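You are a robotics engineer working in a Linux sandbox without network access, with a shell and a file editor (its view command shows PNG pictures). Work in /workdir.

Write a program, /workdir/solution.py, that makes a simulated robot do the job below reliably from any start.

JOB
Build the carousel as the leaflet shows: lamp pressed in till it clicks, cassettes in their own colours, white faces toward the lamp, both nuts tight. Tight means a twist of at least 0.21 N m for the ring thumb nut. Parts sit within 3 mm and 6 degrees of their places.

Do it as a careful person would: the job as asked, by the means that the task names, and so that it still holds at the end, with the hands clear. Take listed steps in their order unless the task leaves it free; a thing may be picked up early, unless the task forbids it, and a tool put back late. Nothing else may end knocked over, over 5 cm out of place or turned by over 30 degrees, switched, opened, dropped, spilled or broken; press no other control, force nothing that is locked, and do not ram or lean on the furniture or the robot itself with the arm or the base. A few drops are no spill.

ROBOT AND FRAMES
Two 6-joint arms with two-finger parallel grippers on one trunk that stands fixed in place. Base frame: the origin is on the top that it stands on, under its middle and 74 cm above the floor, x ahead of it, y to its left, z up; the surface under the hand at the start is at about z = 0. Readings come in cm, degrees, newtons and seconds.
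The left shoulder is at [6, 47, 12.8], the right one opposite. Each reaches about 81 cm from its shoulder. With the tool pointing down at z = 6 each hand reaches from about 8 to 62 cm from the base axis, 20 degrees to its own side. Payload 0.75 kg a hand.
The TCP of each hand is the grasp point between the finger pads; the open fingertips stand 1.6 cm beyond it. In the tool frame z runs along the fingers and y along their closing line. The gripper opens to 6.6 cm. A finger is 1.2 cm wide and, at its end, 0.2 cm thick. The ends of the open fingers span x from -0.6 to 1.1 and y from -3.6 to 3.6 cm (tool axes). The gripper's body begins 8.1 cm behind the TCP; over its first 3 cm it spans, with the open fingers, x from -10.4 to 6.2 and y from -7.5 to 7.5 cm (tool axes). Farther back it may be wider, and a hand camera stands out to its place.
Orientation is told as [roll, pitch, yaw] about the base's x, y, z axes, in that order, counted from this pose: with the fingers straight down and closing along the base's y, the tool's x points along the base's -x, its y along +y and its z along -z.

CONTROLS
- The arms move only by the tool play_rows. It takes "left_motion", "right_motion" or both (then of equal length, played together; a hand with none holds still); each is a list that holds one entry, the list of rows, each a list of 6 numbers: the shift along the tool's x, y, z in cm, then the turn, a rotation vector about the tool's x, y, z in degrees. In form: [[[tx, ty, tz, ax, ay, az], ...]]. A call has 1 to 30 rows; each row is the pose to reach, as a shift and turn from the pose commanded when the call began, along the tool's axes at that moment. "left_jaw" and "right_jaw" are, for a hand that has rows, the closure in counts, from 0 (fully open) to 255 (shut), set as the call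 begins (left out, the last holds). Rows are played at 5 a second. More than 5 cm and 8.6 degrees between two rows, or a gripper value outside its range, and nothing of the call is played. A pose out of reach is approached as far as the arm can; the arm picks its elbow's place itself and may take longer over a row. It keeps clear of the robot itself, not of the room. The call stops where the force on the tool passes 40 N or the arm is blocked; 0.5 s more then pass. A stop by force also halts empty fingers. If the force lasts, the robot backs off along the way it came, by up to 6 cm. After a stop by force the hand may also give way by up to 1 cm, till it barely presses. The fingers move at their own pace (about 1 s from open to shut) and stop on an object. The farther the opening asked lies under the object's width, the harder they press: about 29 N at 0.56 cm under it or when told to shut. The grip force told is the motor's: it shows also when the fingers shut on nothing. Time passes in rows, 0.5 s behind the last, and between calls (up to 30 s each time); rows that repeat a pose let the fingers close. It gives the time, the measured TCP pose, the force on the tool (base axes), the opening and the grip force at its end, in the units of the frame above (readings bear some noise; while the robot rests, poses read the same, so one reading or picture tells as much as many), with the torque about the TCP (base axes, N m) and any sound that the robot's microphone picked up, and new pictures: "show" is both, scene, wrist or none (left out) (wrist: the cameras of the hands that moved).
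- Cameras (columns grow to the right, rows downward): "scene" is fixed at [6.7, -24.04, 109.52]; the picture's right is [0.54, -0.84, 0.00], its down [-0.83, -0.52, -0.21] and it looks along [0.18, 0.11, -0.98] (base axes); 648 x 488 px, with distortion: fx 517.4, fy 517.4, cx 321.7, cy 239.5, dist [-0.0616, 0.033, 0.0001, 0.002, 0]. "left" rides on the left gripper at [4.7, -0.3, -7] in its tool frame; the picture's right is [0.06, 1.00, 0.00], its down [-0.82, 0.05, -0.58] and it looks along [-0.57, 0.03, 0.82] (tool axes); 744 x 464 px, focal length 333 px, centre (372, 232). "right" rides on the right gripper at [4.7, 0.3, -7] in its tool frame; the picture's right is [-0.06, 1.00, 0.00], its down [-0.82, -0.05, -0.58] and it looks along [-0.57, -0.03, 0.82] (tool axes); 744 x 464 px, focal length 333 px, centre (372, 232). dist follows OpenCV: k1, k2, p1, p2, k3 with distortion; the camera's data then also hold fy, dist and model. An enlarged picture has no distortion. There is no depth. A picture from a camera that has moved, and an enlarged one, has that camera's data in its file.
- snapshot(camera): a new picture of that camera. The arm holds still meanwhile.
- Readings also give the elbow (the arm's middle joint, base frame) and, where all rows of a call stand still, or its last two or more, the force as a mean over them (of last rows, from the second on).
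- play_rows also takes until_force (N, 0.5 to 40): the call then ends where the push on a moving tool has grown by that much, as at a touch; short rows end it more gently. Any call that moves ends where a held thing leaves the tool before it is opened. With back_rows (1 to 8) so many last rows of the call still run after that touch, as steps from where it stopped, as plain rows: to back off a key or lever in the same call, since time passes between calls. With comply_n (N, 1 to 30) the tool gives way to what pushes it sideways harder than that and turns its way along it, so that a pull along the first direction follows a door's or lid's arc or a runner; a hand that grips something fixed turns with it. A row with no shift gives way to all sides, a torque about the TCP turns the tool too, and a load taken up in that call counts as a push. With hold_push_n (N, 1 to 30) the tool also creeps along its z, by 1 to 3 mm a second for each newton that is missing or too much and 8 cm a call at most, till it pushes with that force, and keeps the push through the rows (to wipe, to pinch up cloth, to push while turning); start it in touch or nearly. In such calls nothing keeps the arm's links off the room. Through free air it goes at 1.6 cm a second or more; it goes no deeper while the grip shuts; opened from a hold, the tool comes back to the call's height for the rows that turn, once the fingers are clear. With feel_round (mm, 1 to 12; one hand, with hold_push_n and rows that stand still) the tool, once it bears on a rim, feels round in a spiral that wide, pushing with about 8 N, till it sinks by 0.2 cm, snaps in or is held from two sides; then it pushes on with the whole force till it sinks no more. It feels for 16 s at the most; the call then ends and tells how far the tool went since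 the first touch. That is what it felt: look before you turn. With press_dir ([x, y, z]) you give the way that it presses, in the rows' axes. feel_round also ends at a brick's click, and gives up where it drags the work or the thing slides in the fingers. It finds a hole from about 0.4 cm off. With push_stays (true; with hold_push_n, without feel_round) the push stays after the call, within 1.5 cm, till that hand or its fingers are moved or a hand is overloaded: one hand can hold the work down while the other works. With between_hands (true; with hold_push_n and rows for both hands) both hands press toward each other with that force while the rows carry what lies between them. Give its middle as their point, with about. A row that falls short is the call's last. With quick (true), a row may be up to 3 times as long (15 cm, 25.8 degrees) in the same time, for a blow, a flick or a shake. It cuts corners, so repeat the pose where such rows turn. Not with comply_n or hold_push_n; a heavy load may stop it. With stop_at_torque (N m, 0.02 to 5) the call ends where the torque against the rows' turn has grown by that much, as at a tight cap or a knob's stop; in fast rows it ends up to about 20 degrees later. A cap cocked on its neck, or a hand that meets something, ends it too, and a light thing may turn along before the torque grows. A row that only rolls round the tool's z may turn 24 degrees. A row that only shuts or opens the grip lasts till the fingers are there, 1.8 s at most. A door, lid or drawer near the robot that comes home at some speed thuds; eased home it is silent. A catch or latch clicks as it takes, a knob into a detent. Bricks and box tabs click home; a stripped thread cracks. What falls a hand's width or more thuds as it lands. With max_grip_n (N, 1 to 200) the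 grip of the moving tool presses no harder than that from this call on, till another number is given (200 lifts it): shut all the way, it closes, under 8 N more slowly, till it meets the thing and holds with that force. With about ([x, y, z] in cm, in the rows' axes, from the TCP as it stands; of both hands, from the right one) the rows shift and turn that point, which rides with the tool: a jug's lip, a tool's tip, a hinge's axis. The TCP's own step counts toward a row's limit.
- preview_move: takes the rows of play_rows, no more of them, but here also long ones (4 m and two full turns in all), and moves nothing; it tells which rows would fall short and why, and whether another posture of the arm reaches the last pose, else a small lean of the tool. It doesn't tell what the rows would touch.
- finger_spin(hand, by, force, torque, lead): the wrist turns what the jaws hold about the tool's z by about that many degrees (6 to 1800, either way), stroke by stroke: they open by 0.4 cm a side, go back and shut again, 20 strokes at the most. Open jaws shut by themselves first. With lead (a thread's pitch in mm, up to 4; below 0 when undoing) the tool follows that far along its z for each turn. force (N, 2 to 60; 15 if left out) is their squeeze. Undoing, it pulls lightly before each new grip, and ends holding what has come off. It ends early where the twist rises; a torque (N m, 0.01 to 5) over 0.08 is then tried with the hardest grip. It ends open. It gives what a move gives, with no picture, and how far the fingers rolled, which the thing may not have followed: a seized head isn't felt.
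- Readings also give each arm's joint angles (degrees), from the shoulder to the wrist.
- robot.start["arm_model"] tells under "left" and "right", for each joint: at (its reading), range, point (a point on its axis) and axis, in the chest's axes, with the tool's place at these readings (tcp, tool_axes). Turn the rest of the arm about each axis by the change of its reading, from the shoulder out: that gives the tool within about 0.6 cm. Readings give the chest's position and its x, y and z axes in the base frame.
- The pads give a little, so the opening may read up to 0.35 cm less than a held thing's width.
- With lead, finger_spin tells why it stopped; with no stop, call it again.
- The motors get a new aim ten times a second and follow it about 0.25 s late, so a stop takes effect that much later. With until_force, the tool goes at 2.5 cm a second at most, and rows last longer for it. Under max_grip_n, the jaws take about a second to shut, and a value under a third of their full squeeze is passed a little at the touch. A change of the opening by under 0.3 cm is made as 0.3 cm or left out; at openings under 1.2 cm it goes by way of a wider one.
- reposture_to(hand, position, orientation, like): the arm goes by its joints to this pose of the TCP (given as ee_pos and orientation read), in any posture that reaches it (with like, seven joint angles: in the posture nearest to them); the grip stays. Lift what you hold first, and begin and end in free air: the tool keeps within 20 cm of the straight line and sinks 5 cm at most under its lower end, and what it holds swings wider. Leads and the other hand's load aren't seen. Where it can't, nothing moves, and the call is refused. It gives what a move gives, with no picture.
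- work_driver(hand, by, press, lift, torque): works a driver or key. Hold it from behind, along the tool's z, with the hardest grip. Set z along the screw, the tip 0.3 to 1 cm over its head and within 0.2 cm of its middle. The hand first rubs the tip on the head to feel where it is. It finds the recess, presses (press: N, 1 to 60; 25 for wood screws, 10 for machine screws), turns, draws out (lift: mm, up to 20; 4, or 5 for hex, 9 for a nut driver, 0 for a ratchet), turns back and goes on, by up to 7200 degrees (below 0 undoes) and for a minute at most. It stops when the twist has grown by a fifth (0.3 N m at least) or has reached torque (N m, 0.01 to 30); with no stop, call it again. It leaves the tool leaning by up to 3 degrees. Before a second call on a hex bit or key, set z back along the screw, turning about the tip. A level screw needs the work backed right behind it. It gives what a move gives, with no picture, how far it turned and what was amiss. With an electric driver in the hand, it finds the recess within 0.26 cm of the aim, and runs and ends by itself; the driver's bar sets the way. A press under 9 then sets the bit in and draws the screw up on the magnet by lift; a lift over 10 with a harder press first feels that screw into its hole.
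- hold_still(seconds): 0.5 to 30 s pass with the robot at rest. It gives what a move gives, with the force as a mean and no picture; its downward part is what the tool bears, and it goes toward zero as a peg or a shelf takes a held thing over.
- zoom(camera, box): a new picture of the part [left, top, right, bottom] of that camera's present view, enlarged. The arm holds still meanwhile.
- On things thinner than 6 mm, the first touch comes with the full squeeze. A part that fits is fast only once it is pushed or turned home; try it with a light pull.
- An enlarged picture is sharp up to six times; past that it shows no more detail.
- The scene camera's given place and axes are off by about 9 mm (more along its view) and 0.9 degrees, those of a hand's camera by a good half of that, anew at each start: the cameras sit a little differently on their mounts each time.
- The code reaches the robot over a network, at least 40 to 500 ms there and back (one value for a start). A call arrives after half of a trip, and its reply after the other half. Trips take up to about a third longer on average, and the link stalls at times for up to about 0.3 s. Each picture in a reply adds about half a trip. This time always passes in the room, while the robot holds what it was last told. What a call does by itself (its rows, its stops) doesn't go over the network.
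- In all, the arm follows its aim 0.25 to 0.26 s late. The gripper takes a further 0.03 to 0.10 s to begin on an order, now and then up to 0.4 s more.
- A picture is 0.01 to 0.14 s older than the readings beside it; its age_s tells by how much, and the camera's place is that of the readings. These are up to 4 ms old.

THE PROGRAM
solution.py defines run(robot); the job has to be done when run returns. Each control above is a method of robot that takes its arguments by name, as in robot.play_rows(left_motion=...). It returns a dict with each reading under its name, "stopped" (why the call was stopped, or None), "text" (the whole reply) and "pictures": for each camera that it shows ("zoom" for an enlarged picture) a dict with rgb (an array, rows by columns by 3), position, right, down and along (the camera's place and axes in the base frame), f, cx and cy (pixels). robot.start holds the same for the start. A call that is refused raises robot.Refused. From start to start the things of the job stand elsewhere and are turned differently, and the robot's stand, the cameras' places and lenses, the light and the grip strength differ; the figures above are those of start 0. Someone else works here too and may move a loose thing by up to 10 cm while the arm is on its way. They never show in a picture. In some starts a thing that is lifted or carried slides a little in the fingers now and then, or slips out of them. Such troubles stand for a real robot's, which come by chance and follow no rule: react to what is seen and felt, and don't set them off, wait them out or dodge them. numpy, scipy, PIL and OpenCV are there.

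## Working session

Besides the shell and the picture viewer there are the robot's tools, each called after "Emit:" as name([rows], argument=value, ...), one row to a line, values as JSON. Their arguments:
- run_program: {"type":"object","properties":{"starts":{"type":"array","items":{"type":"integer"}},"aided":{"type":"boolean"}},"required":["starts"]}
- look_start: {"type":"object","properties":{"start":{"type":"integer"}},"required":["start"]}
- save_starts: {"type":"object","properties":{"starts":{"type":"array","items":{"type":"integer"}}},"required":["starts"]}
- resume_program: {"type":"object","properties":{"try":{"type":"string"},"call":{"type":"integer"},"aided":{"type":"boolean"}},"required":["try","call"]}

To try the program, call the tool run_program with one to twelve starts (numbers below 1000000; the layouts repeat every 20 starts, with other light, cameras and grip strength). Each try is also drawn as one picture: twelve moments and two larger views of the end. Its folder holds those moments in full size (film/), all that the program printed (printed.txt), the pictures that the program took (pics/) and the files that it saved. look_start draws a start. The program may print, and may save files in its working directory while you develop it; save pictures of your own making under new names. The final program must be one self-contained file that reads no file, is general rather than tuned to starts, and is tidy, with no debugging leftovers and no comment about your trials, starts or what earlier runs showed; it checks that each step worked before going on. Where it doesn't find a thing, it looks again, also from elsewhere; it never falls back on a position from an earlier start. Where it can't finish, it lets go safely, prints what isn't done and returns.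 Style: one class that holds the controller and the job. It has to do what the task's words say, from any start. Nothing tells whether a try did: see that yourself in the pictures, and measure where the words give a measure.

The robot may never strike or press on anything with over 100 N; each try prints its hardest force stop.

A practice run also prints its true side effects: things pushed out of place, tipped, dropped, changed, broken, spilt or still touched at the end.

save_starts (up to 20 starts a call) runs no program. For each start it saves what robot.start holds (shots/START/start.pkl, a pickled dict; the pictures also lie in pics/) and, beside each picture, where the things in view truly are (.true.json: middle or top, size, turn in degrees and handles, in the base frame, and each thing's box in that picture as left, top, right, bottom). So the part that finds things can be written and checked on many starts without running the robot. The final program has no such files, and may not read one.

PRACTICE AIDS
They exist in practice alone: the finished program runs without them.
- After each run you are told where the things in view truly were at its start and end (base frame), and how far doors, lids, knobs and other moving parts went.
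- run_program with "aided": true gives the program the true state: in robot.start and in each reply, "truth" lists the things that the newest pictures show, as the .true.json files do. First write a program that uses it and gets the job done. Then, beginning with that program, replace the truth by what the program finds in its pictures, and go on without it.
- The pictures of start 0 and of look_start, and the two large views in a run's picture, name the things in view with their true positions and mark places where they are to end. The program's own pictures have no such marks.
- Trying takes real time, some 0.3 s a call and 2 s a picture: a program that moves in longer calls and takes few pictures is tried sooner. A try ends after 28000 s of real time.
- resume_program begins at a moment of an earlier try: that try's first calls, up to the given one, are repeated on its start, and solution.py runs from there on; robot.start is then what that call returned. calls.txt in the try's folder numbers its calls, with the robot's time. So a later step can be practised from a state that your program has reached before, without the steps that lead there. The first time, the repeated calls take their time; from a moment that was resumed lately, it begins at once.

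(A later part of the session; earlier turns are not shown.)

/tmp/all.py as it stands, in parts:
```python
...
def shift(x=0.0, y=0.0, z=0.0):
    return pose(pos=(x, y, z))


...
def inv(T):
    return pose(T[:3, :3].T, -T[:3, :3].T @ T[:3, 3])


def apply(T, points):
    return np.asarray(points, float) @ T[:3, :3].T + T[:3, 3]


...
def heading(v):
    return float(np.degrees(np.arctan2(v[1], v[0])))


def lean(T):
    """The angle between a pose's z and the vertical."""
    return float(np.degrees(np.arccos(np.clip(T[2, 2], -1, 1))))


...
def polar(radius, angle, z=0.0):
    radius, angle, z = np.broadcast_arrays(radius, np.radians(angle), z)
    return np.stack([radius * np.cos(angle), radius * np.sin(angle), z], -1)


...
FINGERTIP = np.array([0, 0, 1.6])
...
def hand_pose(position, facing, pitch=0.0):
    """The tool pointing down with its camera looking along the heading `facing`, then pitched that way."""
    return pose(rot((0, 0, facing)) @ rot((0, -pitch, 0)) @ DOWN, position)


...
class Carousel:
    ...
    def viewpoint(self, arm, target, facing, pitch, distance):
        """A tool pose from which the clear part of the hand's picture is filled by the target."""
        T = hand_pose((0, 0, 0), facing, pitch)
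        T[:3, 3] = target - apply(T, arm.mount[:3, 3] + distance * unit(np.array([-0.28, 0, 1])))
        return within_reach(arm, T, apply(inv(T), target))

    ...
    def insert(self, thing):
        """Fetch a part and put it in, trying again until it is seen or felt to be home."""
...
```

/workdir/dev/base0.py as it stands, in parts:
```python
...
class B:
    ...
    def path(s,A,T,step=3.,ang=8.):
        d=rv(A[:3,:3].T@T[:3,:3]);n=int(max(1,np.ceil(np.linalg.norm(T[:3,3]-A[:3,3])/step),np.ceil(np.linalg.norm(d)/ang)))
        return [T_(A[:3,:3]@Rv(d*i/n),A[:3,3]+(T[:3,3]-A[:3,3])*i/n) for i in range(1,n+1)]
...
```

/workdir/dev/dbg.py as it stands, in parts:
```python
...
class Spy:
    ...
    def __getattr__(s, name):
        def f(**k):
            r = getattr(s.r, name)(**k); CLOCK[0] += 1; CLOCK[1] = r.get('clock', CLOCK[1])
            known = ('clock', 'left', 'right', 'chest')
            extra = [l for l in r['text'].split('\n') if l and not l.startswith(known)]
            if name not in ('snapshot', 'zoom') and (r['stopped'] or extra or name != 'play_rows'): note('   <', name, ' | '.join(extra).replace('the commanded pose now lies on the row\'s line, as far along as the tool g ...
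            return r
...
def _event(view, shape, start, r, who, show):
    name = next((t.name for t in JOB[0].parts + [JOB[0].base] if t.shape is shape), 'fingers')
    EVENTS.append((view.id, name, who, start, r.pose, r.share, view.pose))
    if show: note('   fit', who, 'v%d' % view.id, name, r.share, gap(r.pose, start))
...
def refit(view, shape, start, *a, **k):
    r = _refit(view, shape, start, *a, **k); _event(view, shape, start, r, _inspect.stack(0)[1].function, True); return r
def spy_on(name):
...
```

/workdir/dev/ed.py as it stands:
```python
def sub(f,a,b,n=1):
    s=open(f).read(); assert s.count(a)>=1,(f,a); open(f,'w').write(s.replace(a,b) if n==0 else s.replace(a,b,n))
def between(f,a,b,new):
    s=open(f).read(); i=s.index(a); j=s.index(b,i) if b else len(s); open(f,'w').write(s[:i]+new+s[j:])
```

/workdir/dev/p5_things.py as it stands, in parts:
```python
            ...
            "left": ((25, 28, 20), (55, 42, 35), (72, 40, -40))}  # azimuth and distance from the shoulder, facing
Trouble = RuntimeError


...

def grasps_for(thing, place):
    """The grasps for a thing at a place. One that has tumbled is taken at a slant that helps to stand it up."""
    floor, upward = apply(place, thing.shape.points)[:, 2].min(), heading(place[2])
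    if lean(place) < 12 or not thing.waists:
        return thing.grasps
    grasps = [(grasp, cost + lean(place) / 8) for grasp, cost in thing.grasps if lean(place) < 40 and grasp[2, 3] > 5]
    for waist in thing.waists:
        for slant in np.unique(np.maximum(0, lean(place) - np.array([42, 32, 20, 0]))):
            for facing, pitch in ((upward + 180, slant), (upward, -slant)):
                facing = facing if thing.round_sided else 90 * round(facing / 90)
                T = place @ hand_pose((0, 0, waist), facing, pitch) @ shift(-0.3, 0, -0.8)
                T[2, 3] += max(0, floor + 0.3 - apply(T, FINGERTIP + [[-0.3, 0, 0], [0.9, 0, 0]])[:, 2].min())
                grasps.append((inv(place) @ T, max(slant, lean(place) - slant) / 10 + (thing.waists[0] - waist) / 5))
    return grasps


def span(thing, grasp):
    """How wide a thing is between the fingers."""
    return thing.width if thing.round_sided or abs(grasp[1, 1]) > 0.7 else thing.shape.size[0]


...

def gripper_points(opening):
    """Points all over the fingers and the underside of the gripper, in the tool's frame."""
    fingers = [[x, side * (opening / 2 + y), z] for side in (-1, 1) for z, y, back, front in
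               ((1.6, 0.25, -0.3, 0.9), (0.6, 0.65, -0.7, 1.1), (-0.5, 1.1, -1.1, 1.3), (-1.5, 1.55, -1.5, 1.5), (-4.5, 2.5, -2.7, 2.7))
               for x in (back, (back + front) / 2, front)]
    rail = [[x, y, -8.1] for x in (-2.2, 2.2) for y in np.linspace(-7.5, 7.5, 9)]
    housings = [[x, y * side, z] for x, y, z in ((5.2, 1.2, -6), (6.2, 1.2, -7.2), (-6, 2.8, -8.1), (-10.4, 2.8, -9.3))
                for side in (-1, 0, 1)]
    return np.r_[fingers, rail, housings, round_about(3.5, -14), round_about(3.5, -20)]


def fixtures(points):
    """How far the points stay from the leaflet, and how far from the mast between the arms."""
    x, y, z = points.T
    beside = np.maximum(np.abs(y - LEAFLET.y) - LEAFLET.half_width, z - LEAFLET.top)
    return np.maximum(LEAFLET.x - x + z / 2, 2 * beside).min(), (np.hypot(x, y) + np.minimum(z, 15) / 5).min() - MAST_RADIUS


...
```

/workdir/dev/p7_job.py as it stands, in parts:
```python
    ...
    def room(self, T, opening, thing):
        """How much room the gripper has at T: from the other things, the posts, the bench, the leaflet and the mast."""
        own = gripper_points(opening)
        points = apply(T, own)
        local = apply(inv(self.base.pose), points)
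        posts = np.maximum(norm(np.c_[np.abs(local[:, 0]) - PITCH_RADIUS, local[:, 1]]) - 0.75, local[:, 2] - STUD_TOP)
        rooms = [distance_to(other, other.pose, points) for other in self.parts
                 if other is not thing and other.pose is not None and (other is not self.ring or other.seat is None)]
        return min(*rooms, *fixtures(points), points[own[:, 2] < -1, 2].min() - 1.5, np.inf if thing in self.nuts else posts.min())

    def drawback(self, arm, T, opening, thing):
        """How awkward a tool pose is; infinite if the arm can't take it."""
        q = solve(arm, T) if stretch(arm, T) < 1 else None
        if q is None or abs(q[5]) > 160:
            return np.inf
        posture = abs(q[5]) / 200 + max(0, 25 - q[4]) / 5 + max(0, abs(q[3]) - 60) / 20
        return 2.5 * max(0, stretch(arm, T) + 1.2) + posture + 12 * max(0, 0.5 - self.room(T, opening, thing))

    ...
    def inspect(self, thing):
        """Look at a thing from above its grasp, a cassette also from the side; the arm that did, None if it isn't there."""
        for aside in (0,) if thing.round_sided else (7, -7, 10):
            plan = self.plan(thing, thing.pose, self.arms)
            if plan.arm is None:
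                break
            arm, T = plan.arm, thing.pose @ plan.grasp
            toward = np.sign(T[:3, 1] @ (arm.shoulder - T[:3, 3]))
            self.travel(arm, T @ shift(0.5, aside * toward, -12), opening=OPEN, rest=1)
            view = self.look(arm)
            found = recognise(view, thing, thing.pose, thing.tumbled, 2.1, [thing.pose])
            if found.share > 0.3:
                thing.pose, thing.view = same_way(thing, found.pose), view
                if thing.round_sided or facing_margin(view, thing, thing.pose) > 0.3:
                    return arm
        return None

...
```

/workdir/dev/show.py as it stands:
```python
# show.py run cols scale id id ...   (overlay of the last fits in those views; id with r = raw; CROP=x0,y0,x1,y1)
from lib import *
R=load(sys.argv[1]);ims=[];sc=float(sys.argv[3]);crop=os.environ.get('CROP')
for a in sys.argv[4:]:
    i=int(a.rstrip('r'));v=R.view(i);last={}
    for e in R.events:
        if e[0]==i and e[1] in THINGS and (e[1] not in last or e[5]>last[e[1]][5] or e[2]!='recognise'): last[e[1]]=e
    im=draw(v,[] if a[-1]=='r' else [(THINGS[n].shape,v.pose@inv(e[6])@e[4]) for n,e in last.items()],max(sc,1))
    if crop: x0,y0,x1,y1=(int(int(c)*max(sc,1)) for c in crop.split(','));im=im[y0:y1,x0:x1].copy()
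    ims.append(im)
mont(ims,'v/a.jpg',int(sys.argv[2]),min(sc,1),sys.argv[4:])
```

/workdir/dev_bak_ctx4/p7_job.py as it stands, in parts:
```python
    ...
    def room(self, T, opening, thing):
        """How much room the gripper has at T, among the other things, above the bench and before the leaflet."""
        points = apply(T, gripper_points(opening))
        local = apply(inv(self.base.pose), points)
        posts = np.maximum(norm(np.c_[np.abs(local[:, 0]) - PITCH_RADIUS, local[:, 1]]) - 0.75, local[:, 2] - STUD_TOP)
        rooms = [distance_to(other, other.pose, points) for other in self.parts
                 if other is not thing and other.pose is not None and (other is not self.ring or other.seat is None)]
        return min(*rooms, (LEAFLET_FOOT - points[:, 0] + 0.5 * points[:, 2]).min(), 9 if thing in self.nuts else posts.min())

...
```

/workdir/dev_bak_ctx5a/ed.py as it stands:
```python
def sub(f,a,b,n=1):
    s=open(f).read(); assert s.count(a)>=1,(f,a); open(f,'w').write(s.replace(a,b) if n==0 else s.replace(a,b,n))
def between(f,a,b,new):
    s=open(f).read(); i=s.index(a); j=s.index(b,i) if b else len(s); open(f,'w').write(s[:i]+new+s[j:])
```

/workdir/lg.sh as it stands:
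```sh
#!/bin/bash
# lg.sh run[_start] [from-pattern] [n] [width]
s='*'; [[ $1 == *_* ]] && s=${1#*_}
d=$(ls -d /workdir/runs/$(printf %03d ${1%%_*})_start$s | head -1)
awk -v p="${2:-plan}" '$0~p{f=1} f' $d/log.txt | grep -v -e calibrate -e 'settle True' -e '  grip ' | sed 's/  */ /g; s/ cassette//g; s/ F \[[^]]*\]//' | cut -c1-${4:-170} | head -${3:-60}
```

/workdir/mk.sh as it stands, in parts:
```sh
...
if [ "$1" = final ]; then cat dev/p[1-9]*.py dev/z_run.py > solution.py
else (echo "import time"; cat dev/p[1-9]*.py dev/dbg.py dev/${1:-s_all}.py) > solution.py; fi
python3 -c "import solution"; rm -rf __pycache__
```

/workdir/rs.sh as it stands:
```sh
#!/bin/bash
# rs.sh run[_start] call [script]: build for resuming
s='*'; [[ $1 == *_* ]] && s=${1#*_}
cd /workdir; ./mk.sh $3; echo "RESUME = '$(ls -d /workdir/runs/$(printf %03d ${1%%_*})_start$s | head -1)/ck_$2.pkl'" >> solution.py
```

```bash
cd /workdir && ./lg.sh 31 CHECK 90 150
```

```text
 166 0.0 CHECKPOINT
 183 256.4 fit support v3 lamp 0.35 [ 0.08 0.02 -0.08 0. 0. 0. ]
 183 256.4 fit support v2 lamp 0.39 [-0.28 0.64 -0.75 -0. -0. -0. ]
 183 256.4 fit support v0 lamp 0.25 [ 0.25 0.31 -0.24 0. -0. -0. ]
 183 256.4 fit support v3 lamp 0.31 [ 0.96 0.25 0.24 -0. 0. 0. ]
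 183 256.4 fit support v2 lamp 0.35 [-0.34 0.22 0.3 0. 0. 0. ]
 183 256.4 fit support v0 lamp 0.31 [-0.12 -0.46 0.43 0. -0. -0. ]
 183 256.4 fit support v3 lamp 0.34 [ 0.15 0.28 0.68 0. 0. -0. ]
 183 256.4 fit support v2 lamp 0.32 [ 0.14 -0.05 -0.12 -0. 0. -0. ]
 183 256.4 fit support v1 lamp 0.34 [ 0.13 -0.78 0.92 0. 0. 0. ]
 183 256.4 fit support v3 lamp 0.27 [ 0.06 -0.14 0.33 -0. 0. 0. ]
 183 256.4 fit support v2 lamp 0.32 [ 0.16 -0.11 -0.18 0. -0. -0. ]
 183 256.4 fit support v1 lamp 0.36 [ 0.08 -0.13 -0.1 0. -0. 0. ]
 183 256.4 fit support v6 lamp 0.53 [ 0.17 -0.04 -0.2 -0. -0. 0. ]
 183 256.4 fit support v4 lamp 0.38 [ 0.31 -0.08 -0.08 0. 0. -0. ]
 183 256.4 fit support v0 lamp 0.34 [ 0.32 -0.02 0.18 -0. -0. 0. ]
 183 256.4 fit support v6 lamp 0.47 [-0.33 -0.01 -0.44 -0. -0. 0. ]
 183 256.4 fit support v4 lamp 0.56 [ 0.31 -0.24 -0.51 0. 0. 0. ]
 183 256.4 fit support v0 lamp 0.41 [-0.1 0.06 0.11 -0. -0. -0. ]
 183 256.4 fit support v5 lamp 0.47 [ 1.32 0.34 -0.21 -0. 0. -0. ]
 183 256.4 fit support v0 lamp 0.39 [-0.24 0.26 -0.11 -0. -0. -0. ]
 183 256.4 fit support v6 lamp 0.56 [-0.06 0.09 0.23 0. 0. -0. ]
 183 256.4 fit support v6 lamp 0.30 [ 0.24 0.19 0.02 0. -0. 0. ]
 183 256.4 fit support v0 lamp 0.35 [ 1.17 0.77 0.44 -0. 0. 0. ]
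 183 256.4 fit support v5 lamp 0.40 [-0.02 -0.02 0. -0. 0. -0. ]
 183 256.4 fit support v2 lamp 0.35 [ 0. 0.02 0.02 -0. 0. 0. ]
 183 256.4 fit support v1 lamp 0.35 [ 0.89 0.23 0.61 -0. 0. 0. ]
 183 256.4 fit support v0 lamp 0.36 [ 0.09 -0.2 0.24 0. -0. -0. ]
 183 256.4 fit support v2 lamp 0.36 [-0.68 -0.16 -0.62 0. -0. -0. ]
 183 256.4 fit support v1 lamp 0.45 [ 0.09 -0.26 -0.15 -0. 0. 0. ]
 183 256.4 fit support v0 lamp 0.38 [-0.27 -0. -0.26 0. -0. -0. ]
 183 256.4 fit support v6 lamp 0.53 [-0.19 0.06 0.21 0. -0. -0. ]
 183 256.4 fit support v0 lamp 0.48 [-0.06 -0.32 0.42 0. -0. -0. ]
 183 256.4 fit support v4 lamp 0.29 [ 0.19 -0.92 1.24 -0. 0. 0. ]
 183 256.4 fit support v6 lamp 0.51 [-0.46 0.62 0.16 -0. 0. -0. ]
 183 256.4 fit support v0 lamp 0.45 [-0.09 0.09 0.13 -0. 0. -0. ]
 183 256.4 fit support v4 lamp 0.22 [ 0.78 -0.14 0.52 -0. 0. 0. ]
 183 256.4 locate lamp False [43.76 -0.15 1.91] -69.06 84.43 TUMBLED
 197 284.1 fit support v3 lamp 0.35 [ 0.04 0. -0.04 0. 0. 0. ]
 197 284.1 fit support v2 lamp 0.36 [-0.34 0.68 -0.7 -0. -0. -0. ]
 197 284.1 fit support v0 lamp 0.26 [ 0.35 0.42 -0.25 0. -0. -0. ]
 197 284.1 fit support v3 lamp 0.32 [ 0.04 0.62 0.73 -0.01 0. 0. ]
 197 284.1 fit support v2 lamp 0.35 [-0.2 0.07 0.17 -0. 0. -0. ]
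 197 284.1 fit support v0 lamp 0.21 [-0.23 -0.3 0.32 -0. 0. -0. ]
 197 284.1 fit support v6 lamp 0.21 [ 0.8 -1.13 0.49 -0.01 0. 0. ]
 197 284.1 fit support v10 lamp 0.42 [ 0.01 0.15 0.26 -0. -0. 0. ]
 197 284.1 fit support v4 lamp 0.37 [-0.02 0.46 0.32 -0. -0. 0. ]
 197 284.1 fit support v6 lamp 0.20 [ 0.56 -0.81 0.01 0. 0. 0. ]
 197 284.1 fit support v10 lamp 0.43 [ 0.07 -0.18 0.23 -0. 0. -0. ]
 197 284.1 fit support v4 lamp 0.34 [ 0.03 0.21 0.37 -0. -0. -0. ]
 197 284.1 fit support v6 lamp 0.53 [ 0.17 -0.04 -0.2 -0. -0. 0. ]
 197 284.1 fit support v10 lamp 0.27 [ 0.16 0.05 -0.09 -0. 0. -0. ]
 197 284.1 fit support v4 lamp 0.38 [ 0.31 -0.08 -0.08 0. 0. -0. ]
 197 284.1 fit support v6 lamp 0.48 [-0.01 0.07 -0.29 -0. -0. 0. ]
 197 284.1 fit support v10 lamp 0.54 [-0.02 -0.03 -0.03 -0. -0. 0. ]
 197 284.1 fit support v4 lamp 0.57 [ 0.06 0.02 0.13 -0. -0. 0. ]
 197 284.1 fit support v0 lamp 0.33 [ 0.73 -0.29 0.28 -0. 0. 0. ]
 197 284.1 fit support v4 lamp 0.28 [ 0.24 -0.77 0.63 0. -0. 0. ]
 197 284.1 fit support v12 lamp 0.50 [ 0.1 0.06 -0.29 -0. 0. -0. ]
 197 284.1 fit support v12 lamp 0.30 [ 0. 0.02 0.05 0. -0. -0. ]
 197 284.1 fit support v0 lamp 0.26 [-0.24 -0.31 0.04 0. -0. -0. ]
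 197 284.1 fit support v11 lamp 0.36 [ 0.59 0.12 0.15 -0. 0. 0. ]
 197 284.1 fit support v12 lamp 0.31 [-0.76 -0.22 -0.08 0. -0. -0. ]
 197 284.1 fit support v0 lamp 0.26 [-1.01 0.58 -0.89 0. -0. -0. ]
 197 284.1 fit support v11 lamp 0.35 [ 0.04 0.22 0.21 -0. 0. -0. ]
 197 284.1 fit support v12 lamp 0.36 [-0.04 0.06 0.1 0. -0. -0. ]
 197 284.1 fit support v11 lamp 0.36 [ 1.03 -0.16 -0.01 -0. 0. 0. ]
 197 284.1 fit support v0 lamp 0.26 [-0.36 -0.25 0.05 0. -0. -0. ]
 197 284.1 fit support v12 lamp 0.33 [-0.42 0.04 -0.12 -0. -0. -0. ]
 197 284.1 fit support v11 lamp 0.40 [-0. -0.06 -0.01 -0. 0. 0. ]
 197 284.1 fit support v0 lamp 0.23 [-0.28 0. -0.14 0. -0. -0. ]
 197 284.1 fit support v5 lamp 0.50 [-0.73 -0.3 0.51 -0. -0. -0. ]
 197 284.1 fit support v12 lamp 0.48 [ 0.06 -0.11 -0.12 0. 0. -0. ]
 197 284.1 fit support v0 lamp 0.33 [0.36 0.14 0.05 0. 0. 0. ]
 197 284.1 fit support v5 lamp 0.37 [-0.47 -0.33 -0.1 0. -0. -0. ]
 197 284.1 fit support v12 lamp 0.44 [-0.03 0.11 0.25 0. -0. -0. ]
 197 284.1 fit support v0 lamp 0.41 [-0.03 0.04 -0.02 -0. 0. 0. ]
 197 284.1 fit support v10 lamp 0.42 [-0.17 0.05 0.27 0. -0. -0. ]
 197 284.1 fit support v0 lamp 0.34 [ 0.35 0.27 0.12 -0. 0. 0. ]
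 197 284.1 fit support v4 lamp 0.42 [-0.1 0.08 0.2 0. 0. 0. ]
 197 284.1 fit support v10 lamp 0.33 [-0.96 -0.27 0.09 -0. 0. 0. ]
 197 284.1 fit support v0 lamp 0.34 [ 0.07 -0.03 -0.03 -0. 0. 0. ]
 197 284.1 fit support v4 lamp 0.36 [-0.83 -0.16 -0.23 0. -0. -0. ]
 197 284.1 fit support v10 lamp 0.39 [-0.15 -0.08 0.14 -0. 0. 0.01]
 197 284.1 fit support v0 lamp 0.31 [-0.69 1.06 -1.1 0. -0. -0. ]
 197 284.1 fit support v4 lamp 0.45 [-0.01 -0.05 0.03 -0. 0. 0. ]
 197 284.1 locate lamp False [ 27.02 -22.4 3.42] -9.34 95.52 TUMBLED
 211 310.5 fit support v18 lamp 0.24 [ 0.22 -1.7 -0.39 0.01 0. -0. ]
 211 310.5 fit support v6 lamp 0.18 [ 0.24 -0.46 0.63 -0. 0. -0. ]
 211 310.5 fit support v10 lamp 0.42 [ 0.01 0.14 0.21 -0. 0. 0. ]
```

View /workdir/runs/031_start21/film.png

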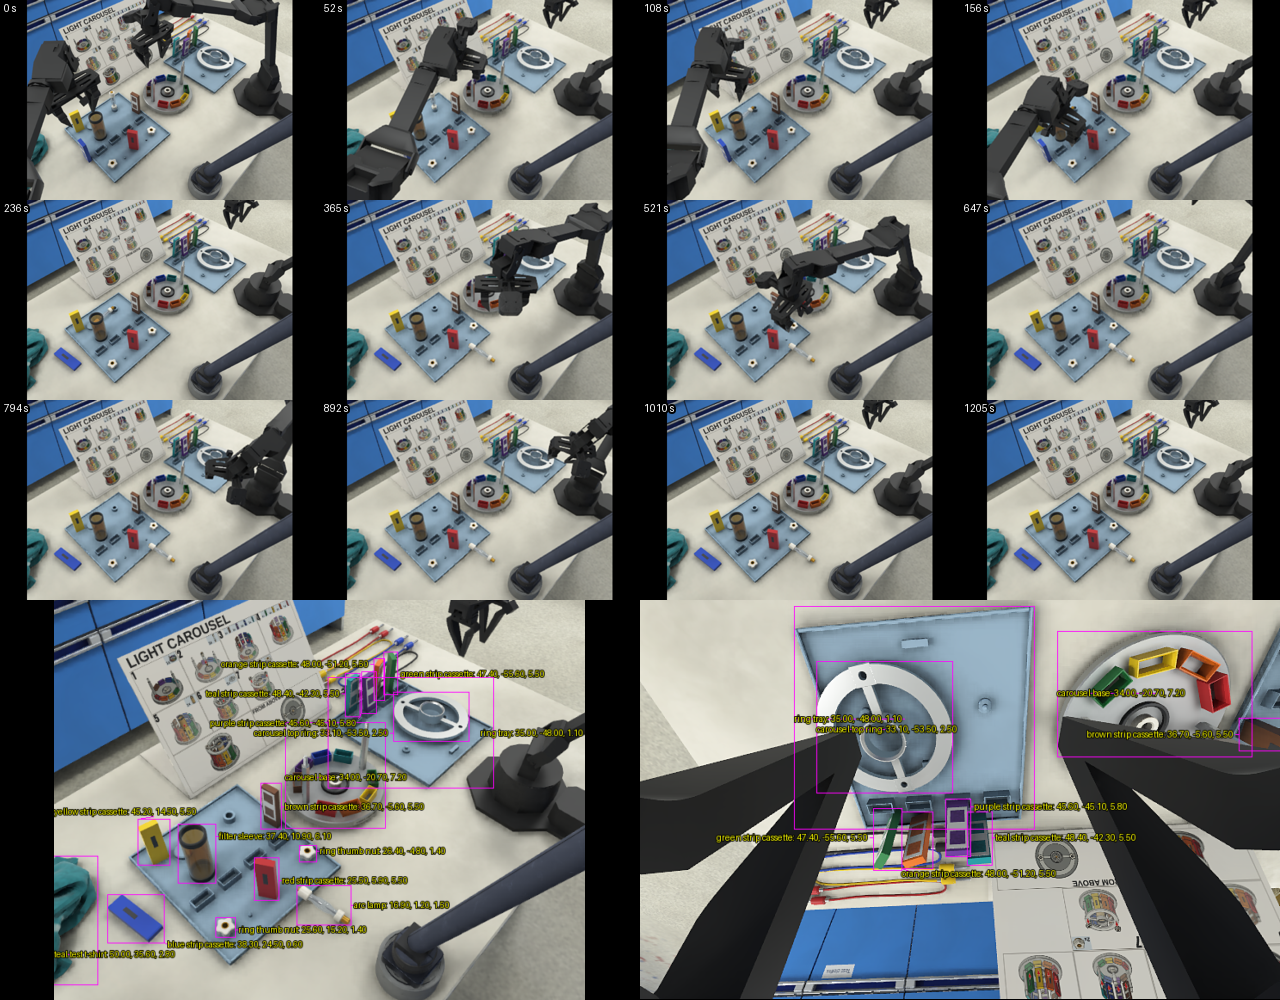

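```bash
cd /workdir && python3 - <<'E'
import sys;sys.path.insert(0,'dev')
from ed import *
sub('dev/dbg.py',"_event(view, shape, start, r, _inspect.stack(0)[1].function, True); return r","who = _inspect.stack(0)[1].function; _event(view, shape, start, r, who, who not in ('support', '<listcomp>')); return r")
sub('lg.sh',"grep -v -e calibrate","grep -v -e 'fit support' -e calibrate")
E
./lg.sh 31 CHECK 90 150
```

```text
 166 0.0 CHECKPOINT
 183 256.4 locate lamp False [43.76 -0.15 1.91] -69.06 84.43 TUMBLED
 197 284.1 locate lamp False [ 27.02 -22.4 3.42] -9.34 95.52 TUMBLED
 211 310.5 locate lamp False [42.98 0.18 2.98] 79.89 90.85 TUMBLED
 211 310.5 search lamp None
 213 322.5 fit inspect v19 lamp 0.74 [ 0.2 -0.18 -0.21 -0.75 -0.09 -0.17]
 213 322.5 inspect lamp left
 213 322.5 plan lamp left False 30.18 grasp [ 0.93 -0. 8.67] tilt 91.61
 216 325.6 fit take v20 lamp 0.74 [ 0.05 0.19 0.03 2.14 -4.96 0.34]
 221 331.1 descend left 0.00
 224 334.7 take left lamp True
 224 334.7 free_spot [12.2 -0.2 0. ]
 229 344.6 fit see_load v21 lamp 0.77 [ 0.01 0.03 0.04 0.37 -0.95 0.11]
 229 344.6 load True [-8.65 0.02 0.48] [ 0.48 87.6 0.09] 1.74
 230 346.1 < play_rows stops so far: 1, the hardest at 50 N | stopped in row 2 (left hand): the force on the tool passed its limit at 50 N (the readin
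 231 347.2 < play_rows stops so far: 1, the hardest at 50 N
 232 348.2 < play_rows stops so far: 2, the hardest at 50 N | stopped in row 2 (left hand): the force on the tool passed its limit at 49 N (the readin
 232 348.2 settle False [ 0.37 0.29 -3.15 -0.29 0.59 0.15]
 233 349.4 < play_rows stops so far: 2, the hardest at 50 N | stopped in row 2 (left hand): FORCE; 
 234 350.4 < play_rows stops so far: 2, the hardest at 50 N
 235 351.8 < play_rows stops so far: 2, the hardest at 50 N
 235 351.8 set_down left None
 236 355.1 < play_rows stops so far: 2, the hardest at 50 N
 237 359.1 < play_rows stops so far: 2, the hardest at 50 N
 238 359.1 fit inspect v22 lamp 0.31 [ 0.1 -1.54 -0.22 -0.02 0.21 -6.99]
 238 359.1 inspect lamp right
 238 359.1 plan lamp right True 0.07 grasp [0. 0. 9.6] tilt 0.00
 239 360.3 < play_rows stops so far: 2, the hardest at 50 N
 240 361.5 < play_rows stops so far: 2, the hardest at 50 N
 241 361.5 fit take v23 lamp 0.25 [ 0.74 0.86 -0.24 1.02 -0.3 0.71]
 241 361.5 take right lamp False
 242 364.2 < play_rows stops so far: 2, the hardest at 50 N
 243 364.2 fit inspect v24 lamp 0.26 [ 1.99 0.15 -0.11 -0.04 0.04 0.18]
 243 364.2 inspect lamp False
 244 365.3 < play_rows stops so far: 2, the hardest at 50 N
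 245 369.9 < play_rows stops so far: 2, the hardest at 50 N
 246 370.9 < play_rows stops so far: 2, the hardest at 50 N
 248 373.1 < play_rows stops so far: 2, the hardest at 50 N
 250 375.6 < play_rows stops so far: 2, the hardest at 50 N
 252 378.1 < play_rows stops so far: 2, the hardest at 50 N
 254 380.6 < play_rows stops so far: 2, the hardest at 50 N
 255 383.0 < play_rows stops so far: 2, the hardest at 50 N
 257 385.1 < play_rows stops so far: 2, the hardest at 50 N
 259 388.0 < play_rows stops so far: 2, the hardest at 50 N
 261 391.1 < play_rows stops so far: 2, the hardest at 50 N
 261 391.1 locate lamp False [ 53.89 -50.87 10.89] -74.93 100.10 TUMBLED
 262 400.1 < play_rows stops so far: 2, the hardest at 50 N
 264 402.5 < play_rows stops so far: 2, the hardest at 50 N
 266 405.1 < play_rows stops so far: 2, the hardest at 50 N
 268 408.3 < play_rows stops so far: 2, the hardest at 50 N
 269 411.9 < play_rows stops so far: 2, the hardest at 50 N
 271 414.0 < play_rows stops so far: 2, the hardest at 50 N
 273 416.9 < play_rows stops so far: 2, the hardest at 50 N
 275 420.2 < play_rows stops so far: 2, the hardest at 50 N
 275 420.2 locate lamp True [11.55 0.24 1.37] -123.79 88.46 TUMBLED
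 275 420.2 search lamp None
 276 429.5 < play_rows stops so far: 2, the hardest at 50 N
 277 429.5 fit inspect v38 lamp 0.00 [-0.03 0.12 0.97 -0.41 -4.23 0.05]
 277 429.5 inspect lamp False
 278 430.8 < play_rows stops so far: 2, the hardest at 50 N
 279 434.5 < play_rows stops so far: 2, the hardest at 50 N
 281 436.6 < play_rows stops so far: 2, the hardest at 50 N
 283 439.1 < play_rows stops so far: 2, the hardest at 50 N
 285 441.6 < play_rows stops so far: 2, the hardest at 50 N
 287 444.2 < play_rows stops so far: 2, the hardest at 50 N
 288 446.6 < play_rows stops so far: 2, the hardest at 50 N
 290 448.8 < play_rows stops so far: 2, the hardest at 50 N
 292 451.7 < play_rows stops so far: 2, the hardest at 50 N
 294 454.8 < play_rows stops so far: 2, the hardest at 50 N
 294 454.8 locate lamp False [ 57.79 -56.73 6. ] -78.88 86.32 TUMBLED
 295 462.2 < play_rows stops so far: 2, the hardest at 50 N
 297 464.8 < play_rows stops so far: 2, the hardest at 50 N
 299 467.3 < play_rows stops so far: 2, the hardest at 50 N
 301 470.6 < play_rows stops so far: 2, the hardest at 50 N
 302 474.1 < play_rows stops so far: 2, the hardest at 50 N
 304 476.2 < play_rows stops so far: 2, the hardest at 50 N
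 306 479.1 < play_rows stops so far: 2, the hardest at 50 N
 308 482.4 < play_rows stops so far: 2, the hardest at 50 N
 308 482.4 locate lamp False [11.68 0.12 0.93] -162.39 79.61 TUMBLED
 309 492.3 < play_rows stops so far: 2, the hardest at 50 N
 311 494.8 < play_rows stops so far: 2, the hardest at 50 N
 313 497.3 < play_rows stops so far: 2, the hardest at 50 N
 315 499.4 < play_rows stops so far: 2, the hardest at 50 N
 316 500.8 < play_rows stops so far: 2, the hardest at 50 N
 318 502.9 < play_rows stops so far: 2, the hardest at 50 N
 320 505.8 < play_rows stops so far: 2, the hardest at 50 N
 322 508.5 < play_rows stops so far: 2, the hardest at 50 N
 322 508.5 locate lamp False [11.68 0.12 0.93] -162.39 79.61 TUMBLED
 322 508.5 search lamp None
 323 520.9 < play_rows stops so far: 2, the hardest at 50 N
```

```bash
cd /workdir && python3 - <<'E'
import sys;sys.path.insert(0,'dev')
from ed import *
sub('dev/dbg.py',"not l.startswith(known)]","not l.startswith(known) and not (l.startswith('stops so far') and not r['stopped'])]")
sub('lg.sh',"grep -v -e 'fit support'","grep -v -e 'N$' -e 'fit support'")
E
./lg.sh 31 CHECK 200 150 | grep -e inspect -e take -e plan -e search| tail -32; rm -f v/a.jpg; python3 dev/show.py 31 2 1 20 21 22 38
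```

```text
 324 520.9 inspect lamp False
 369 600.4 search lamp None
 371 610.7 fit inspect v78 lamp 0.07 [-0.03 -0.07 0.11 -0.63 0.49 -0.18]
 371 610.7 inspect lamp False
 416 687.5 search lamp None
 418 700.1 fit inspect v98 lamp 0.00 [ 0.07 -0.06 1.03 0.49 0.37 -0.42]
 418 700.1 inspect lamp False
 463 780.1 search lamp None
 466 795.8 fit inspect v118 lamp 0.01 [-0.02 -0.08 -1.43 -0.31 4.52 -0.59]
 466 795.8 inspect lamp False
 512 878.6 search lamp None
 515 894.8 fit inspect v138 lamp 0.21 [-1.62 0.32 0.38 -2.15 6.57 -7.37]
 515 894.8 inspect lamp False
 561 979.6 search lamp None
 565 998.6 fit inspect v158 lamp 0.21 [ 10.81 4.01 2.01 -34.16 173.88 3.99]
 565 998.6 inspect lamp False
 612 1085.4 search lamp None
 614 1099.0 fit inspect v178 lamp 0.28 [ 2.04 0.36 0.11 1.22 0.62 -0.94]
 614 1099.0 inspect lamp False
 659 1178.1 search lamp None
 661 1189.9 fit inspect v198 lamp 0.33 [ 1.99 -0.56 -0.22 -0.62 -0.42 0.88]
 661 1189.9 inspect lamp right
 661 1189.9 plan lamp right True 29.54 grasp [0. 0. 9.6] tilt 16.00
 664 1192.7 fit take v199 lamp 0.24 [-0.1 -0.01 0.16 0.18 0.42 -1.07]
 664 1192.7 take right lamp False
 667 1195.6 fit inspect v200 lamp 0.31 [ 1.58 2.27 -0.48 0.48 0.37 -2.98]
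 667 1195.6 inspect lamp right
 667 1195.6 plan lamp right True 53.13 grasp [0. 0. 9.6] tilt 20.00
 670 1198.4 fit take v201 lamp 0.29 [ 0.07 0.19 -0.01 0.66 0.04 -0.39]
 670 1198.4 take right lamp False
 673 1201.3 fit inspect v202 lamp 0.24 [ 0.08 0.21 -0.02 1.41 0.3 -0.26]
 673 1201.3 inspect lamp False
```

View /workdir/v/a.jpg

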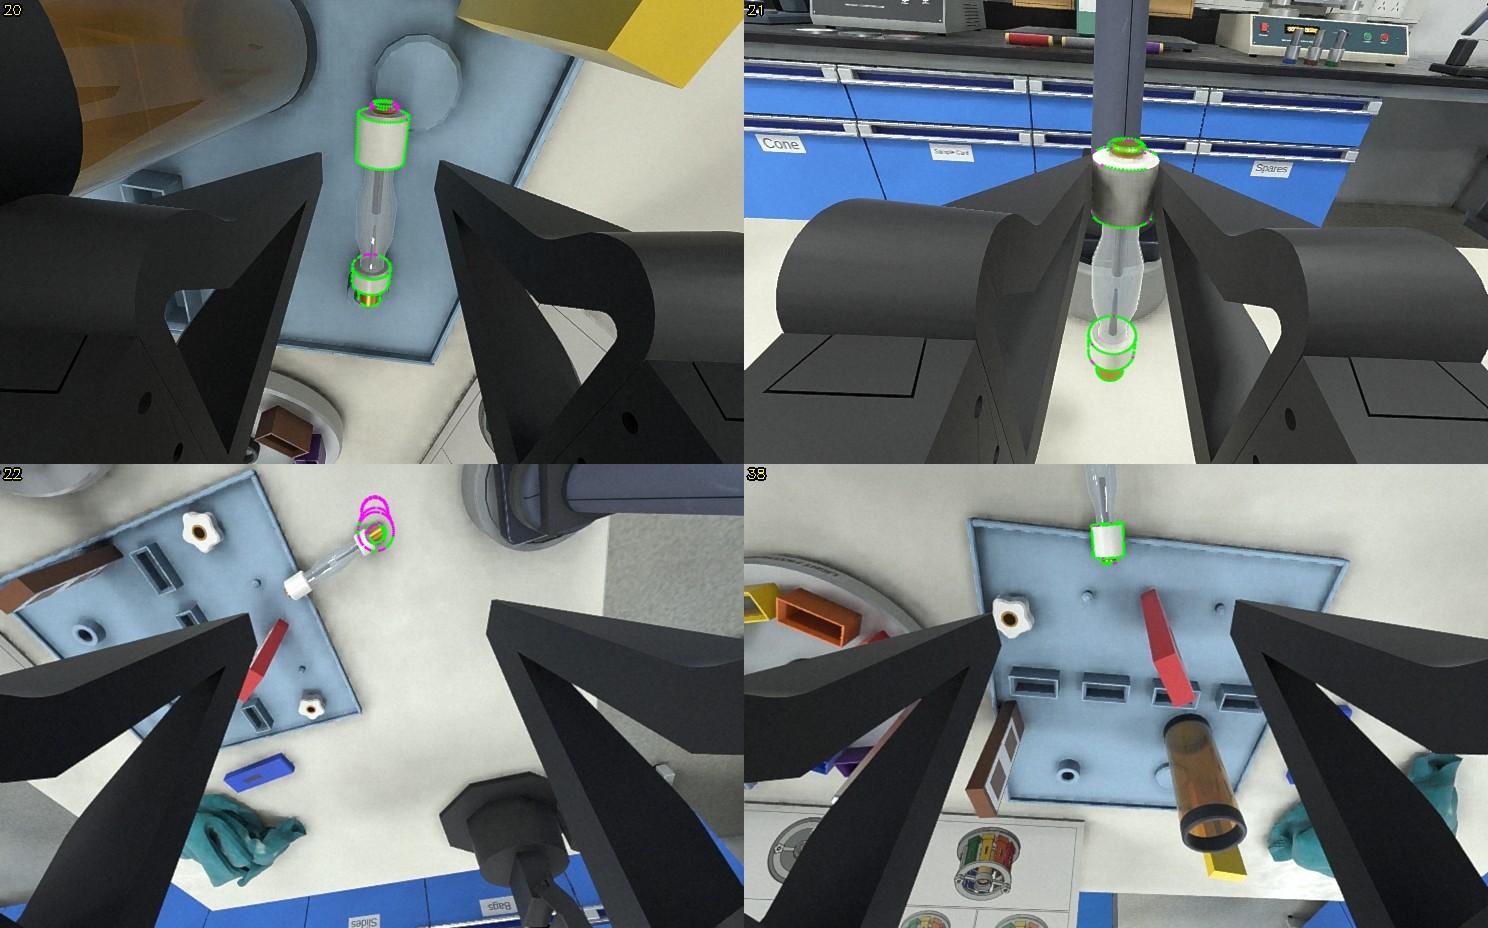

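```bash
cd /workdir/dev && python3 - <<'E'
from ed import *
f='p5_things.py'
between(f,'def grasps_for','def span(','''def grasps_for(thing, place):
    """The grasps for a thing at a place. One that has tumbled is taken at a slant that lets the hand stand it up."""
    if lean(place) < 12 or not thing.topple:
        return thing.grasps
    floor, upward = apply(place, thing.shape.points)[:, 2].min(), heading(place[2])
    grasps = [(grasp, cost + lean(place) / 8) for grasp, cost in thing.grasps if lean(place) < 40 and grasp[2, 3] > 5]
    for waist in thing.waists:
        for slant in np.unique(np.maximum(0, lean(place) - np.array([42, 32, 20, 0]))):
            for facing, pitch in ((upward + 180, slant), (upward, -slant)):
                facing = facing if thing.round_sided else 90 * round(facing / 90)
                T = place @ hand_pose((0, 0, waist), facing, pitch) @ shift(-0.3, 0, -0.8)
                T[2, 3] += max(0, floor + 0.3 - apply(T, FINGERTIP + [[-0.3, 0, 0], [0.9, 0, 0]])[:, 2].min())
                cost = max(slant, lean(place) - slant) / 10 + (thing.waists[0] - waist) / 5 + 2 * (pitch > 30)
                if apply(inv(place) @ T, GRIPPER_BODY)[:, 2].min() > 1.8:
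                    grasps.append((inv(place) @ T, cost))
    return grasps


''')
between(f,'def gripper_points','def fixtures','''def gripper_points(opening):
    """Points all over the fingers and the gripper's body, in the tool's frame."""
    layers = ((1.6, 0.25, -0.3, 0.9), (0.6, 0.65, -0.7, 1.1), (-0.5, 1.1, -1.1, 1.3), (-1.5, 1.55, -1.5, 1.5),
              (-4.5, 2.5, -2.7, 2.7))
    fingers = [[x, side * (opening / 2 + y), z] for side in (-1, 1) for z, y, back, front in layers
               for x in (back, (back + front) / 2, front)]
    return np.r_[fingers, GRIPPER_BODY]


''')
sub(f,'''Trouble = RuntimeError
''','''GRIPPER_BODY = np.r_[  # points on its rail, on its cameras' housings and round the wrist, in the tool's frame
    [[x, y, -8.1] for x in (-2.2, 2.2) for y in np.linspace(-7.5, 7.5, 9)],
    [[x, y * side, z] for x, y, z in ((5.2, 1.2, -6), (6.2, 1.2, -7.2), (-6, 2.8, -8.1), (-10.4, 2.8, -9.3), (-10.4, 2.8, -12))
     for side in (-1, 0, 1)],
    polar(3.5, np.arange(16) * 45, np.repeat([-14, -20], 8))]
Trouble = RuntimeError
''')
f='p7_job.py'
sub(f,'''            toward = np.sign(T[:3, 1] @ (arm.shoulder - T[:3, 3]))
''','''            if thing.tumbled:
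                T = self.viewpoint(arm, apply(thing.pose, thing.shape.middle), heading(T[:3, 1]) - 90, 0, 13)
            toward = np.sign(T[:3, 1] @ (arm.shoulder - T[:3, 3]))
''')
sub(f,"T = self.viewpoint(arm, apply(thing.pose, thing.shape.middle), heading(T[:3, 1]) - 90, 0, 13)","T = hand_pose(apply(thing.pose, thing.shape.middle), heading(T[:3, 1]) - 90) @ shift(2.2, 0, -5)")
sub(f,'''        if q is None or abs(q[5]) > 160:
            return np.inf
        posture = abs(q[5]) / 200 + max(0, 25 - q[4]) / 5 + max(0, abs(q[3]) - 60) / 20
        return 2.5''','''        if q is None or abs(q[5]) > 160 or apply(T, GRIPPER_BODY)[:, 2].min() < 1:
            return np.inf
        posture = abs(q[5]) / 200 + max(0, 25 - q[4]) / 5 + max(0, abs(q[3]) - 60) / 20
        return 2.5''')
sub(f,'''        own = gripper_points(opening)
        points = apply(T, own)
''','''        points = apply(T, gripper_points(opening))
''')
sub(f,'''        return min(*rooms, *fixtures(points), points[own[:, 2] < -1, 2].min() - 1.5, np.inf if thing in self.nuts else posts.min())''','''        bench = apply(T, GRIPPER_BODY)[:, 2].min() - 1.5
        return min(*rooms, *fixtures(points), bench, np.inf if thing in self.nuts else posts.min())''')
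E
cd ..; ./rs.sh 30_21 166
```

```text
(no output)
```

Emit:
resume_program(try="runs/030_start21", call=166)

```text
start 21: the program ran to its end; ended at 1722 s after 875 calls; force stops 90, the hardest at 54 N; side effects: none; picture: runs/032_start21/film.png
truly, at the start (base frame, cm): carousel base middle [34.0, -20.7, 7.2], turned -97.0 degrees; red strip cassette middle [25.4, 6.0, 5.5], turned 31.0 degrees; orange strip cassette middle [48.0, -51.2, 5.5], turned -72.0 degrees; yellow strip cassette middle [45.2, 14.6, 5.5], turned 79.0 degrees; green strip cassette middle [47.5, -55.6, 5.6], turned -32.0 degrees; teal strip cassette middle [48.4, -42.3, 5.5], turned -88.0 degrees; blue strip cassette middle [33.8, 19.5, 5.0], turned 176.0 degrees; purple strip cassette middle [44.8, -45.0, 5.5], turned -90.0 degrees; brown strip cassette middle [36.5, -5.5, 5.5], turned -171.0 degrees; filter sleeve middle [37.7, 10.9, 6.1], turned -139.0 degrees; carousel top ring middle [33.2, -53.5, 2.5], turned -173.0 degrees; arc lamp middle [43.3, -0.4, 5.7], turned -91.0 degrees; ring thumb nut middle [25.6, 15.3, 1.4], turned 0.0 degrees; ring thumb nut middle [25.7, -2.8, 1.4], turned -118.0 degrees; lamp tray middle [34.9, 5.7, 1.1], turned -91.0 degrees; light carousel leaflet middle [62.6, -19.6, 13.3], turned -91.0 degrees
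truly, at the end (base frame, cm): carousel base middle [34.0, -20.7, 7.2], turned -97.0 degrees; red strip cassette middle [25.2, 6.0, 5.5], turned 31.0 degrees; orange strip cassette middle [48.0, -51.2, 5.5], turned -72.0 degrees; yellow strip cassette middle [38.9, 14.6, 1.1], turned 88.0 degrees; green strip cassette middle [28.8, -26.2, 7.0], turned 137.0 degrees; teal strip cassette middle [37.7, -27.3, 7.0], turned -151.0 degrees; blue strip cassette middle [40.9, -24.0, 7.0], turned -115.0 degrees; purple strip cassette middle [41.5, -19.2, 7.0], turned -79.0 degrees; brown strip cassette middle [39.3, -15.1, 7.0], turned -43.0 degrees; filter sleeve middle [38.1, 13.7, 3.9], turned 178.0 degrees; carousel top ring middle [33.1, -53.5, 2.5], turned -173.0 degrees; arc lamp middle [34.0, -20.7, 7.2], turned -48.0 degrees; ring thumb nut middle [25.3, 15.3, 1.4], turned 1.0 degrees; ring thumb nut middle [25.2, -2.9, 1.4], turned -118.0 degrees; ring tray middle [35.0, -48.0, 1.1], turned -90.0 degrees; teal test t-shirt middle [50.0, 35.6, 2.8], its own corners (two of the hem, then the upper outer ends) [[56.3, 33.8, 0.2], [53.4, 42.5, 0.2], [50.4, 45.2, 0.1], [54.4, 27.4, 0.1]], the middle of its top edge [40.0, 37.7, 0.2], 20% lying open
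Stopped, because the yellow cassette was not found. Not done: yellow cassette, orange cassette, red cassette, filter sleeve, top ring, first nut, second nut.
```

```bash
cd /workdir && ./lg.sh 32 CHECK 60 150; grep -c 'passed its limit' runs/032_start21/log.txt
```

```text
 166 0.0 CHECKPOINT
 183 256.8 locate lamp False [43.74 -0.14 2. ] 101.47 100.43 TUMBLED
 197 286.1 locate lamp False [ 26.02 -23.93 3.6 ] 15.84 96.60 TUMBLED
 211 313.0 locate lamp False [42.89 0.24 2.96] -60.27 88.02 TUMBLED
 211 313.0 search lamp None
 213 325.0 fit inspect v19 lamp 0.77 [ 0.25 -0.19 -0.1 -2.8 -0.37 -0.52]
 213 325.0 inspect lamp left
 213 325.0 plan lamp left False 35.61 grasp [ 1.14 -0.02 9.3 ] tilt 48.84
 216 328.9 fit take v20 lamp 0.79 [ 0.13 0.01 -0.03 -0.36 -0.07 0.21]
 218 331.0 < play_rows stops so far: 1, the hardest at 42 N | stopped in row 3 (left hand): the force on the tool passed its limit at 42 N (the readin
 219 332.4 < play_rows stops so far: 2, the hardest at 42 N | stopped in row 3 (left hand): the force on the tool passed its limit at 40 N (the readin
 220 333.8 < play_rows stops so far: 3, the hardest at 43 N | stopped in row 3 (left hand): the force on the tool passed its limit at 43 N (the readin
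 221 335.3 < play_rows stops so far: 4, the hardest at 44 N | stopped in row 3 (left hand): the force on the tool passed its limit at 44 N (the readin
 222 336.8 < play_rows stops so far: 5, the hardest at 44 N | stopped in row 3 (left hand): the force on the tool passed its limit at 40 N (the readin
 223 338.4 < play_rows stops so far: 6, the hardest at 44 N | stopped in row 3 (left hand): the force on the tool passed its limit at 40 N (the readin
 225 340.5 < play_rows stops so far: 7, the hardest at 49 N | stopped in row 2 (left hand): the force on the tool passed its limit at 49 N (the readin
 228 344.5 < play_rows stops so far: 8, the hardest at 51 N | stopped in row 3 (left hand): the force on the tool passed its limit at 51 N (the readin
 229 346.0 < play_rows stops so far: 9, the hardest at 51 N | stopped in row 3 (left hand): the force on the tool passed its limit at 40 N (the readin
 229 346.0 settle False [-1.63 0.79 -6.35 6.28 1.86 -4.61]
 230 347.7 < play_rows stops so far: 9, the hardest at 51 N | stopped in row 2 (left hand): FORCE; 
 231 349.5 < play_rows stops so far: 9, the hardest at 51 N | stopped in row 2 (left hand): FORCE; 
 231 349.5 descend left 7.69
 232 350.3 take left lamp False
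 235 353.9 fit inspect v21 lamp 0.77 [-0.21 0.01 0.04 0.42 0.01 -0.23]
 235 353.9 inspect lamp left
 235 353.9 plan lamp left False 36.75 grasp [ 1.15 -0.01 9.3 ] tilt 48.79
 238 357.8 fit take v22 lamp 0.81 [ 0.18 -0.1 -0.09 -0.56 -0.08 0.49]
 240 359.8 < play_rows stops so far: 10, the hardest at 51 N | stopped in row 3 (left hand): the force on the tool passed its limit at 43 N (the readi
 241 361.3 < play_rows stops so far: 11, the hardest at 51 N | stopped in row 3 (left hand): the force on the tool passed its limit at 40 N (the readi
 242 362.6 < play_rows stops so far: 12, the hardest at 51 N | stopped in row 3 (left hand): the force on the tool passed its limit at 44 N (the readi
 243 364.1 < play_rows stops so far: 13, the hardest at 51 N | stopped in row 3 (left hand): the force on the tool passed its limit at 43 N (the readi
 244 365.6 < play_rows stops so far: 14, the hardest at 51 N | stopped in row 3 (left hand): the force on the tool passed its limit at 43 N (the readi
 245 367.2 < play_rows stops so far: 15, the hardest at 51 N | stopped in row 3 (left hand): the force on the tool passed its limit at 40 N (the readi
 247 369.4 < play_rows stops so far: 16, the hardest at 51 N | stopped in row 2 (left hand): the force on the tool passed its limit at 48 N (the readi
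 248 371.0 < play_rows stops so far: 17, the hardest at 51 N | stopped in row 3 (left hand): the force on the tool passed its limit at 40 N (the readi
 250 373.1 < play_rows stops so far: 18, the hardest at 51 N | stopped in row 2 (left hand): the force on the tool passed its limit at 51 N (the readi
 251 374.3 settle False [-1.76 0.64 -6.05 6.11 1.34 -5.41]
 252 375.0 < play_rows stops so far: 19, the hardest at 51 N | stopped in row 1 (left hand): the force on the tool passed its limit at 40 N (the readi
 253 376.6 < play_rows stops so far: 19, the hardest at 51 N | stopped in row 2 (left hand): FORCE; 
 253 376.6 descend left 7.62
 254 377.4 take left lamp False
 257 381.0 fit inspect v23 lamp 0.78 [-0.22 0.1 0.06 0.43 0.15 -0.45]
 257 381.0 inspect lamp left
 257 381.0 plan lamp left False 37.90 grasp [ 1.14 -0.02 9.29] tilt 48.91
 260 384.9 fit take v24 lamp 0.79 [ 0.16 0.11 0.05 -0.2 -0.17 0.44]
 262 386.9 < play_rows stops so far: 20, the hardest at 51 N | stopped in row 2 (left hand): the force on the tool passed its limit at 47 N (the readi
 264 389.3 < play_rows stops so far: 21, the hardest at 51 N | stopped in row 2 (left hand): the force on the tool passed its limit at 44 N (the readi
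 266 391.4 < play_rows stops so far: 22, the hardest at 51 N | stopped in row 2 (left hand): the force on the tool passed its limit at 48 N (the readi
 268 393.6 < play_rows stops so far: 23, the hardest at 51 N | stopped in row 2 (left hand): the force on the tool passed its limit at 51 N (the readi
 270 395.6 < play_rows stops so far: 24, the hardest at 51 N | stopped in row 2 (left hand): the force on the tool passed its limit at 43 N (the readi
 272 397.8 < play_rows stops so far: 25, the hardest at 51 N | stopped in row 2 (left hand): the force on the tool passed its limit at 42 N (the readi
 273 398.9 settle False [-1.02 0.62 -4.07 3.22 4.83 0.19]
 274 400.6 < play_rows stops so far: 26, the hardest at 51 N | stopped in row 5 (left hand): the force on the tool passed its limit at 40 N (the readi
 275 402.3 < play_rows stops so far: 26, the hardest at 51 N | stopped in row 2 (left hand): FORCE; 
 275 402.3 descend left 5.66
 276 403.1 take left lamp False
 279 406.7 fit inspect v25 lamp 0.74 [-0.17 -0.17 -0.09 -1.69 -0.38 -0.49]
 279 406.7 inspect lamp left
 279 406.7 plan lamp left False 40.65 grasp [ 1.13 -0.01 9.26] tilt 50.85
 282 410.6 fit take v26 lamp 0.81 [ 0.17 -0. 0. 1.31 0.07 0.58]
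90
```

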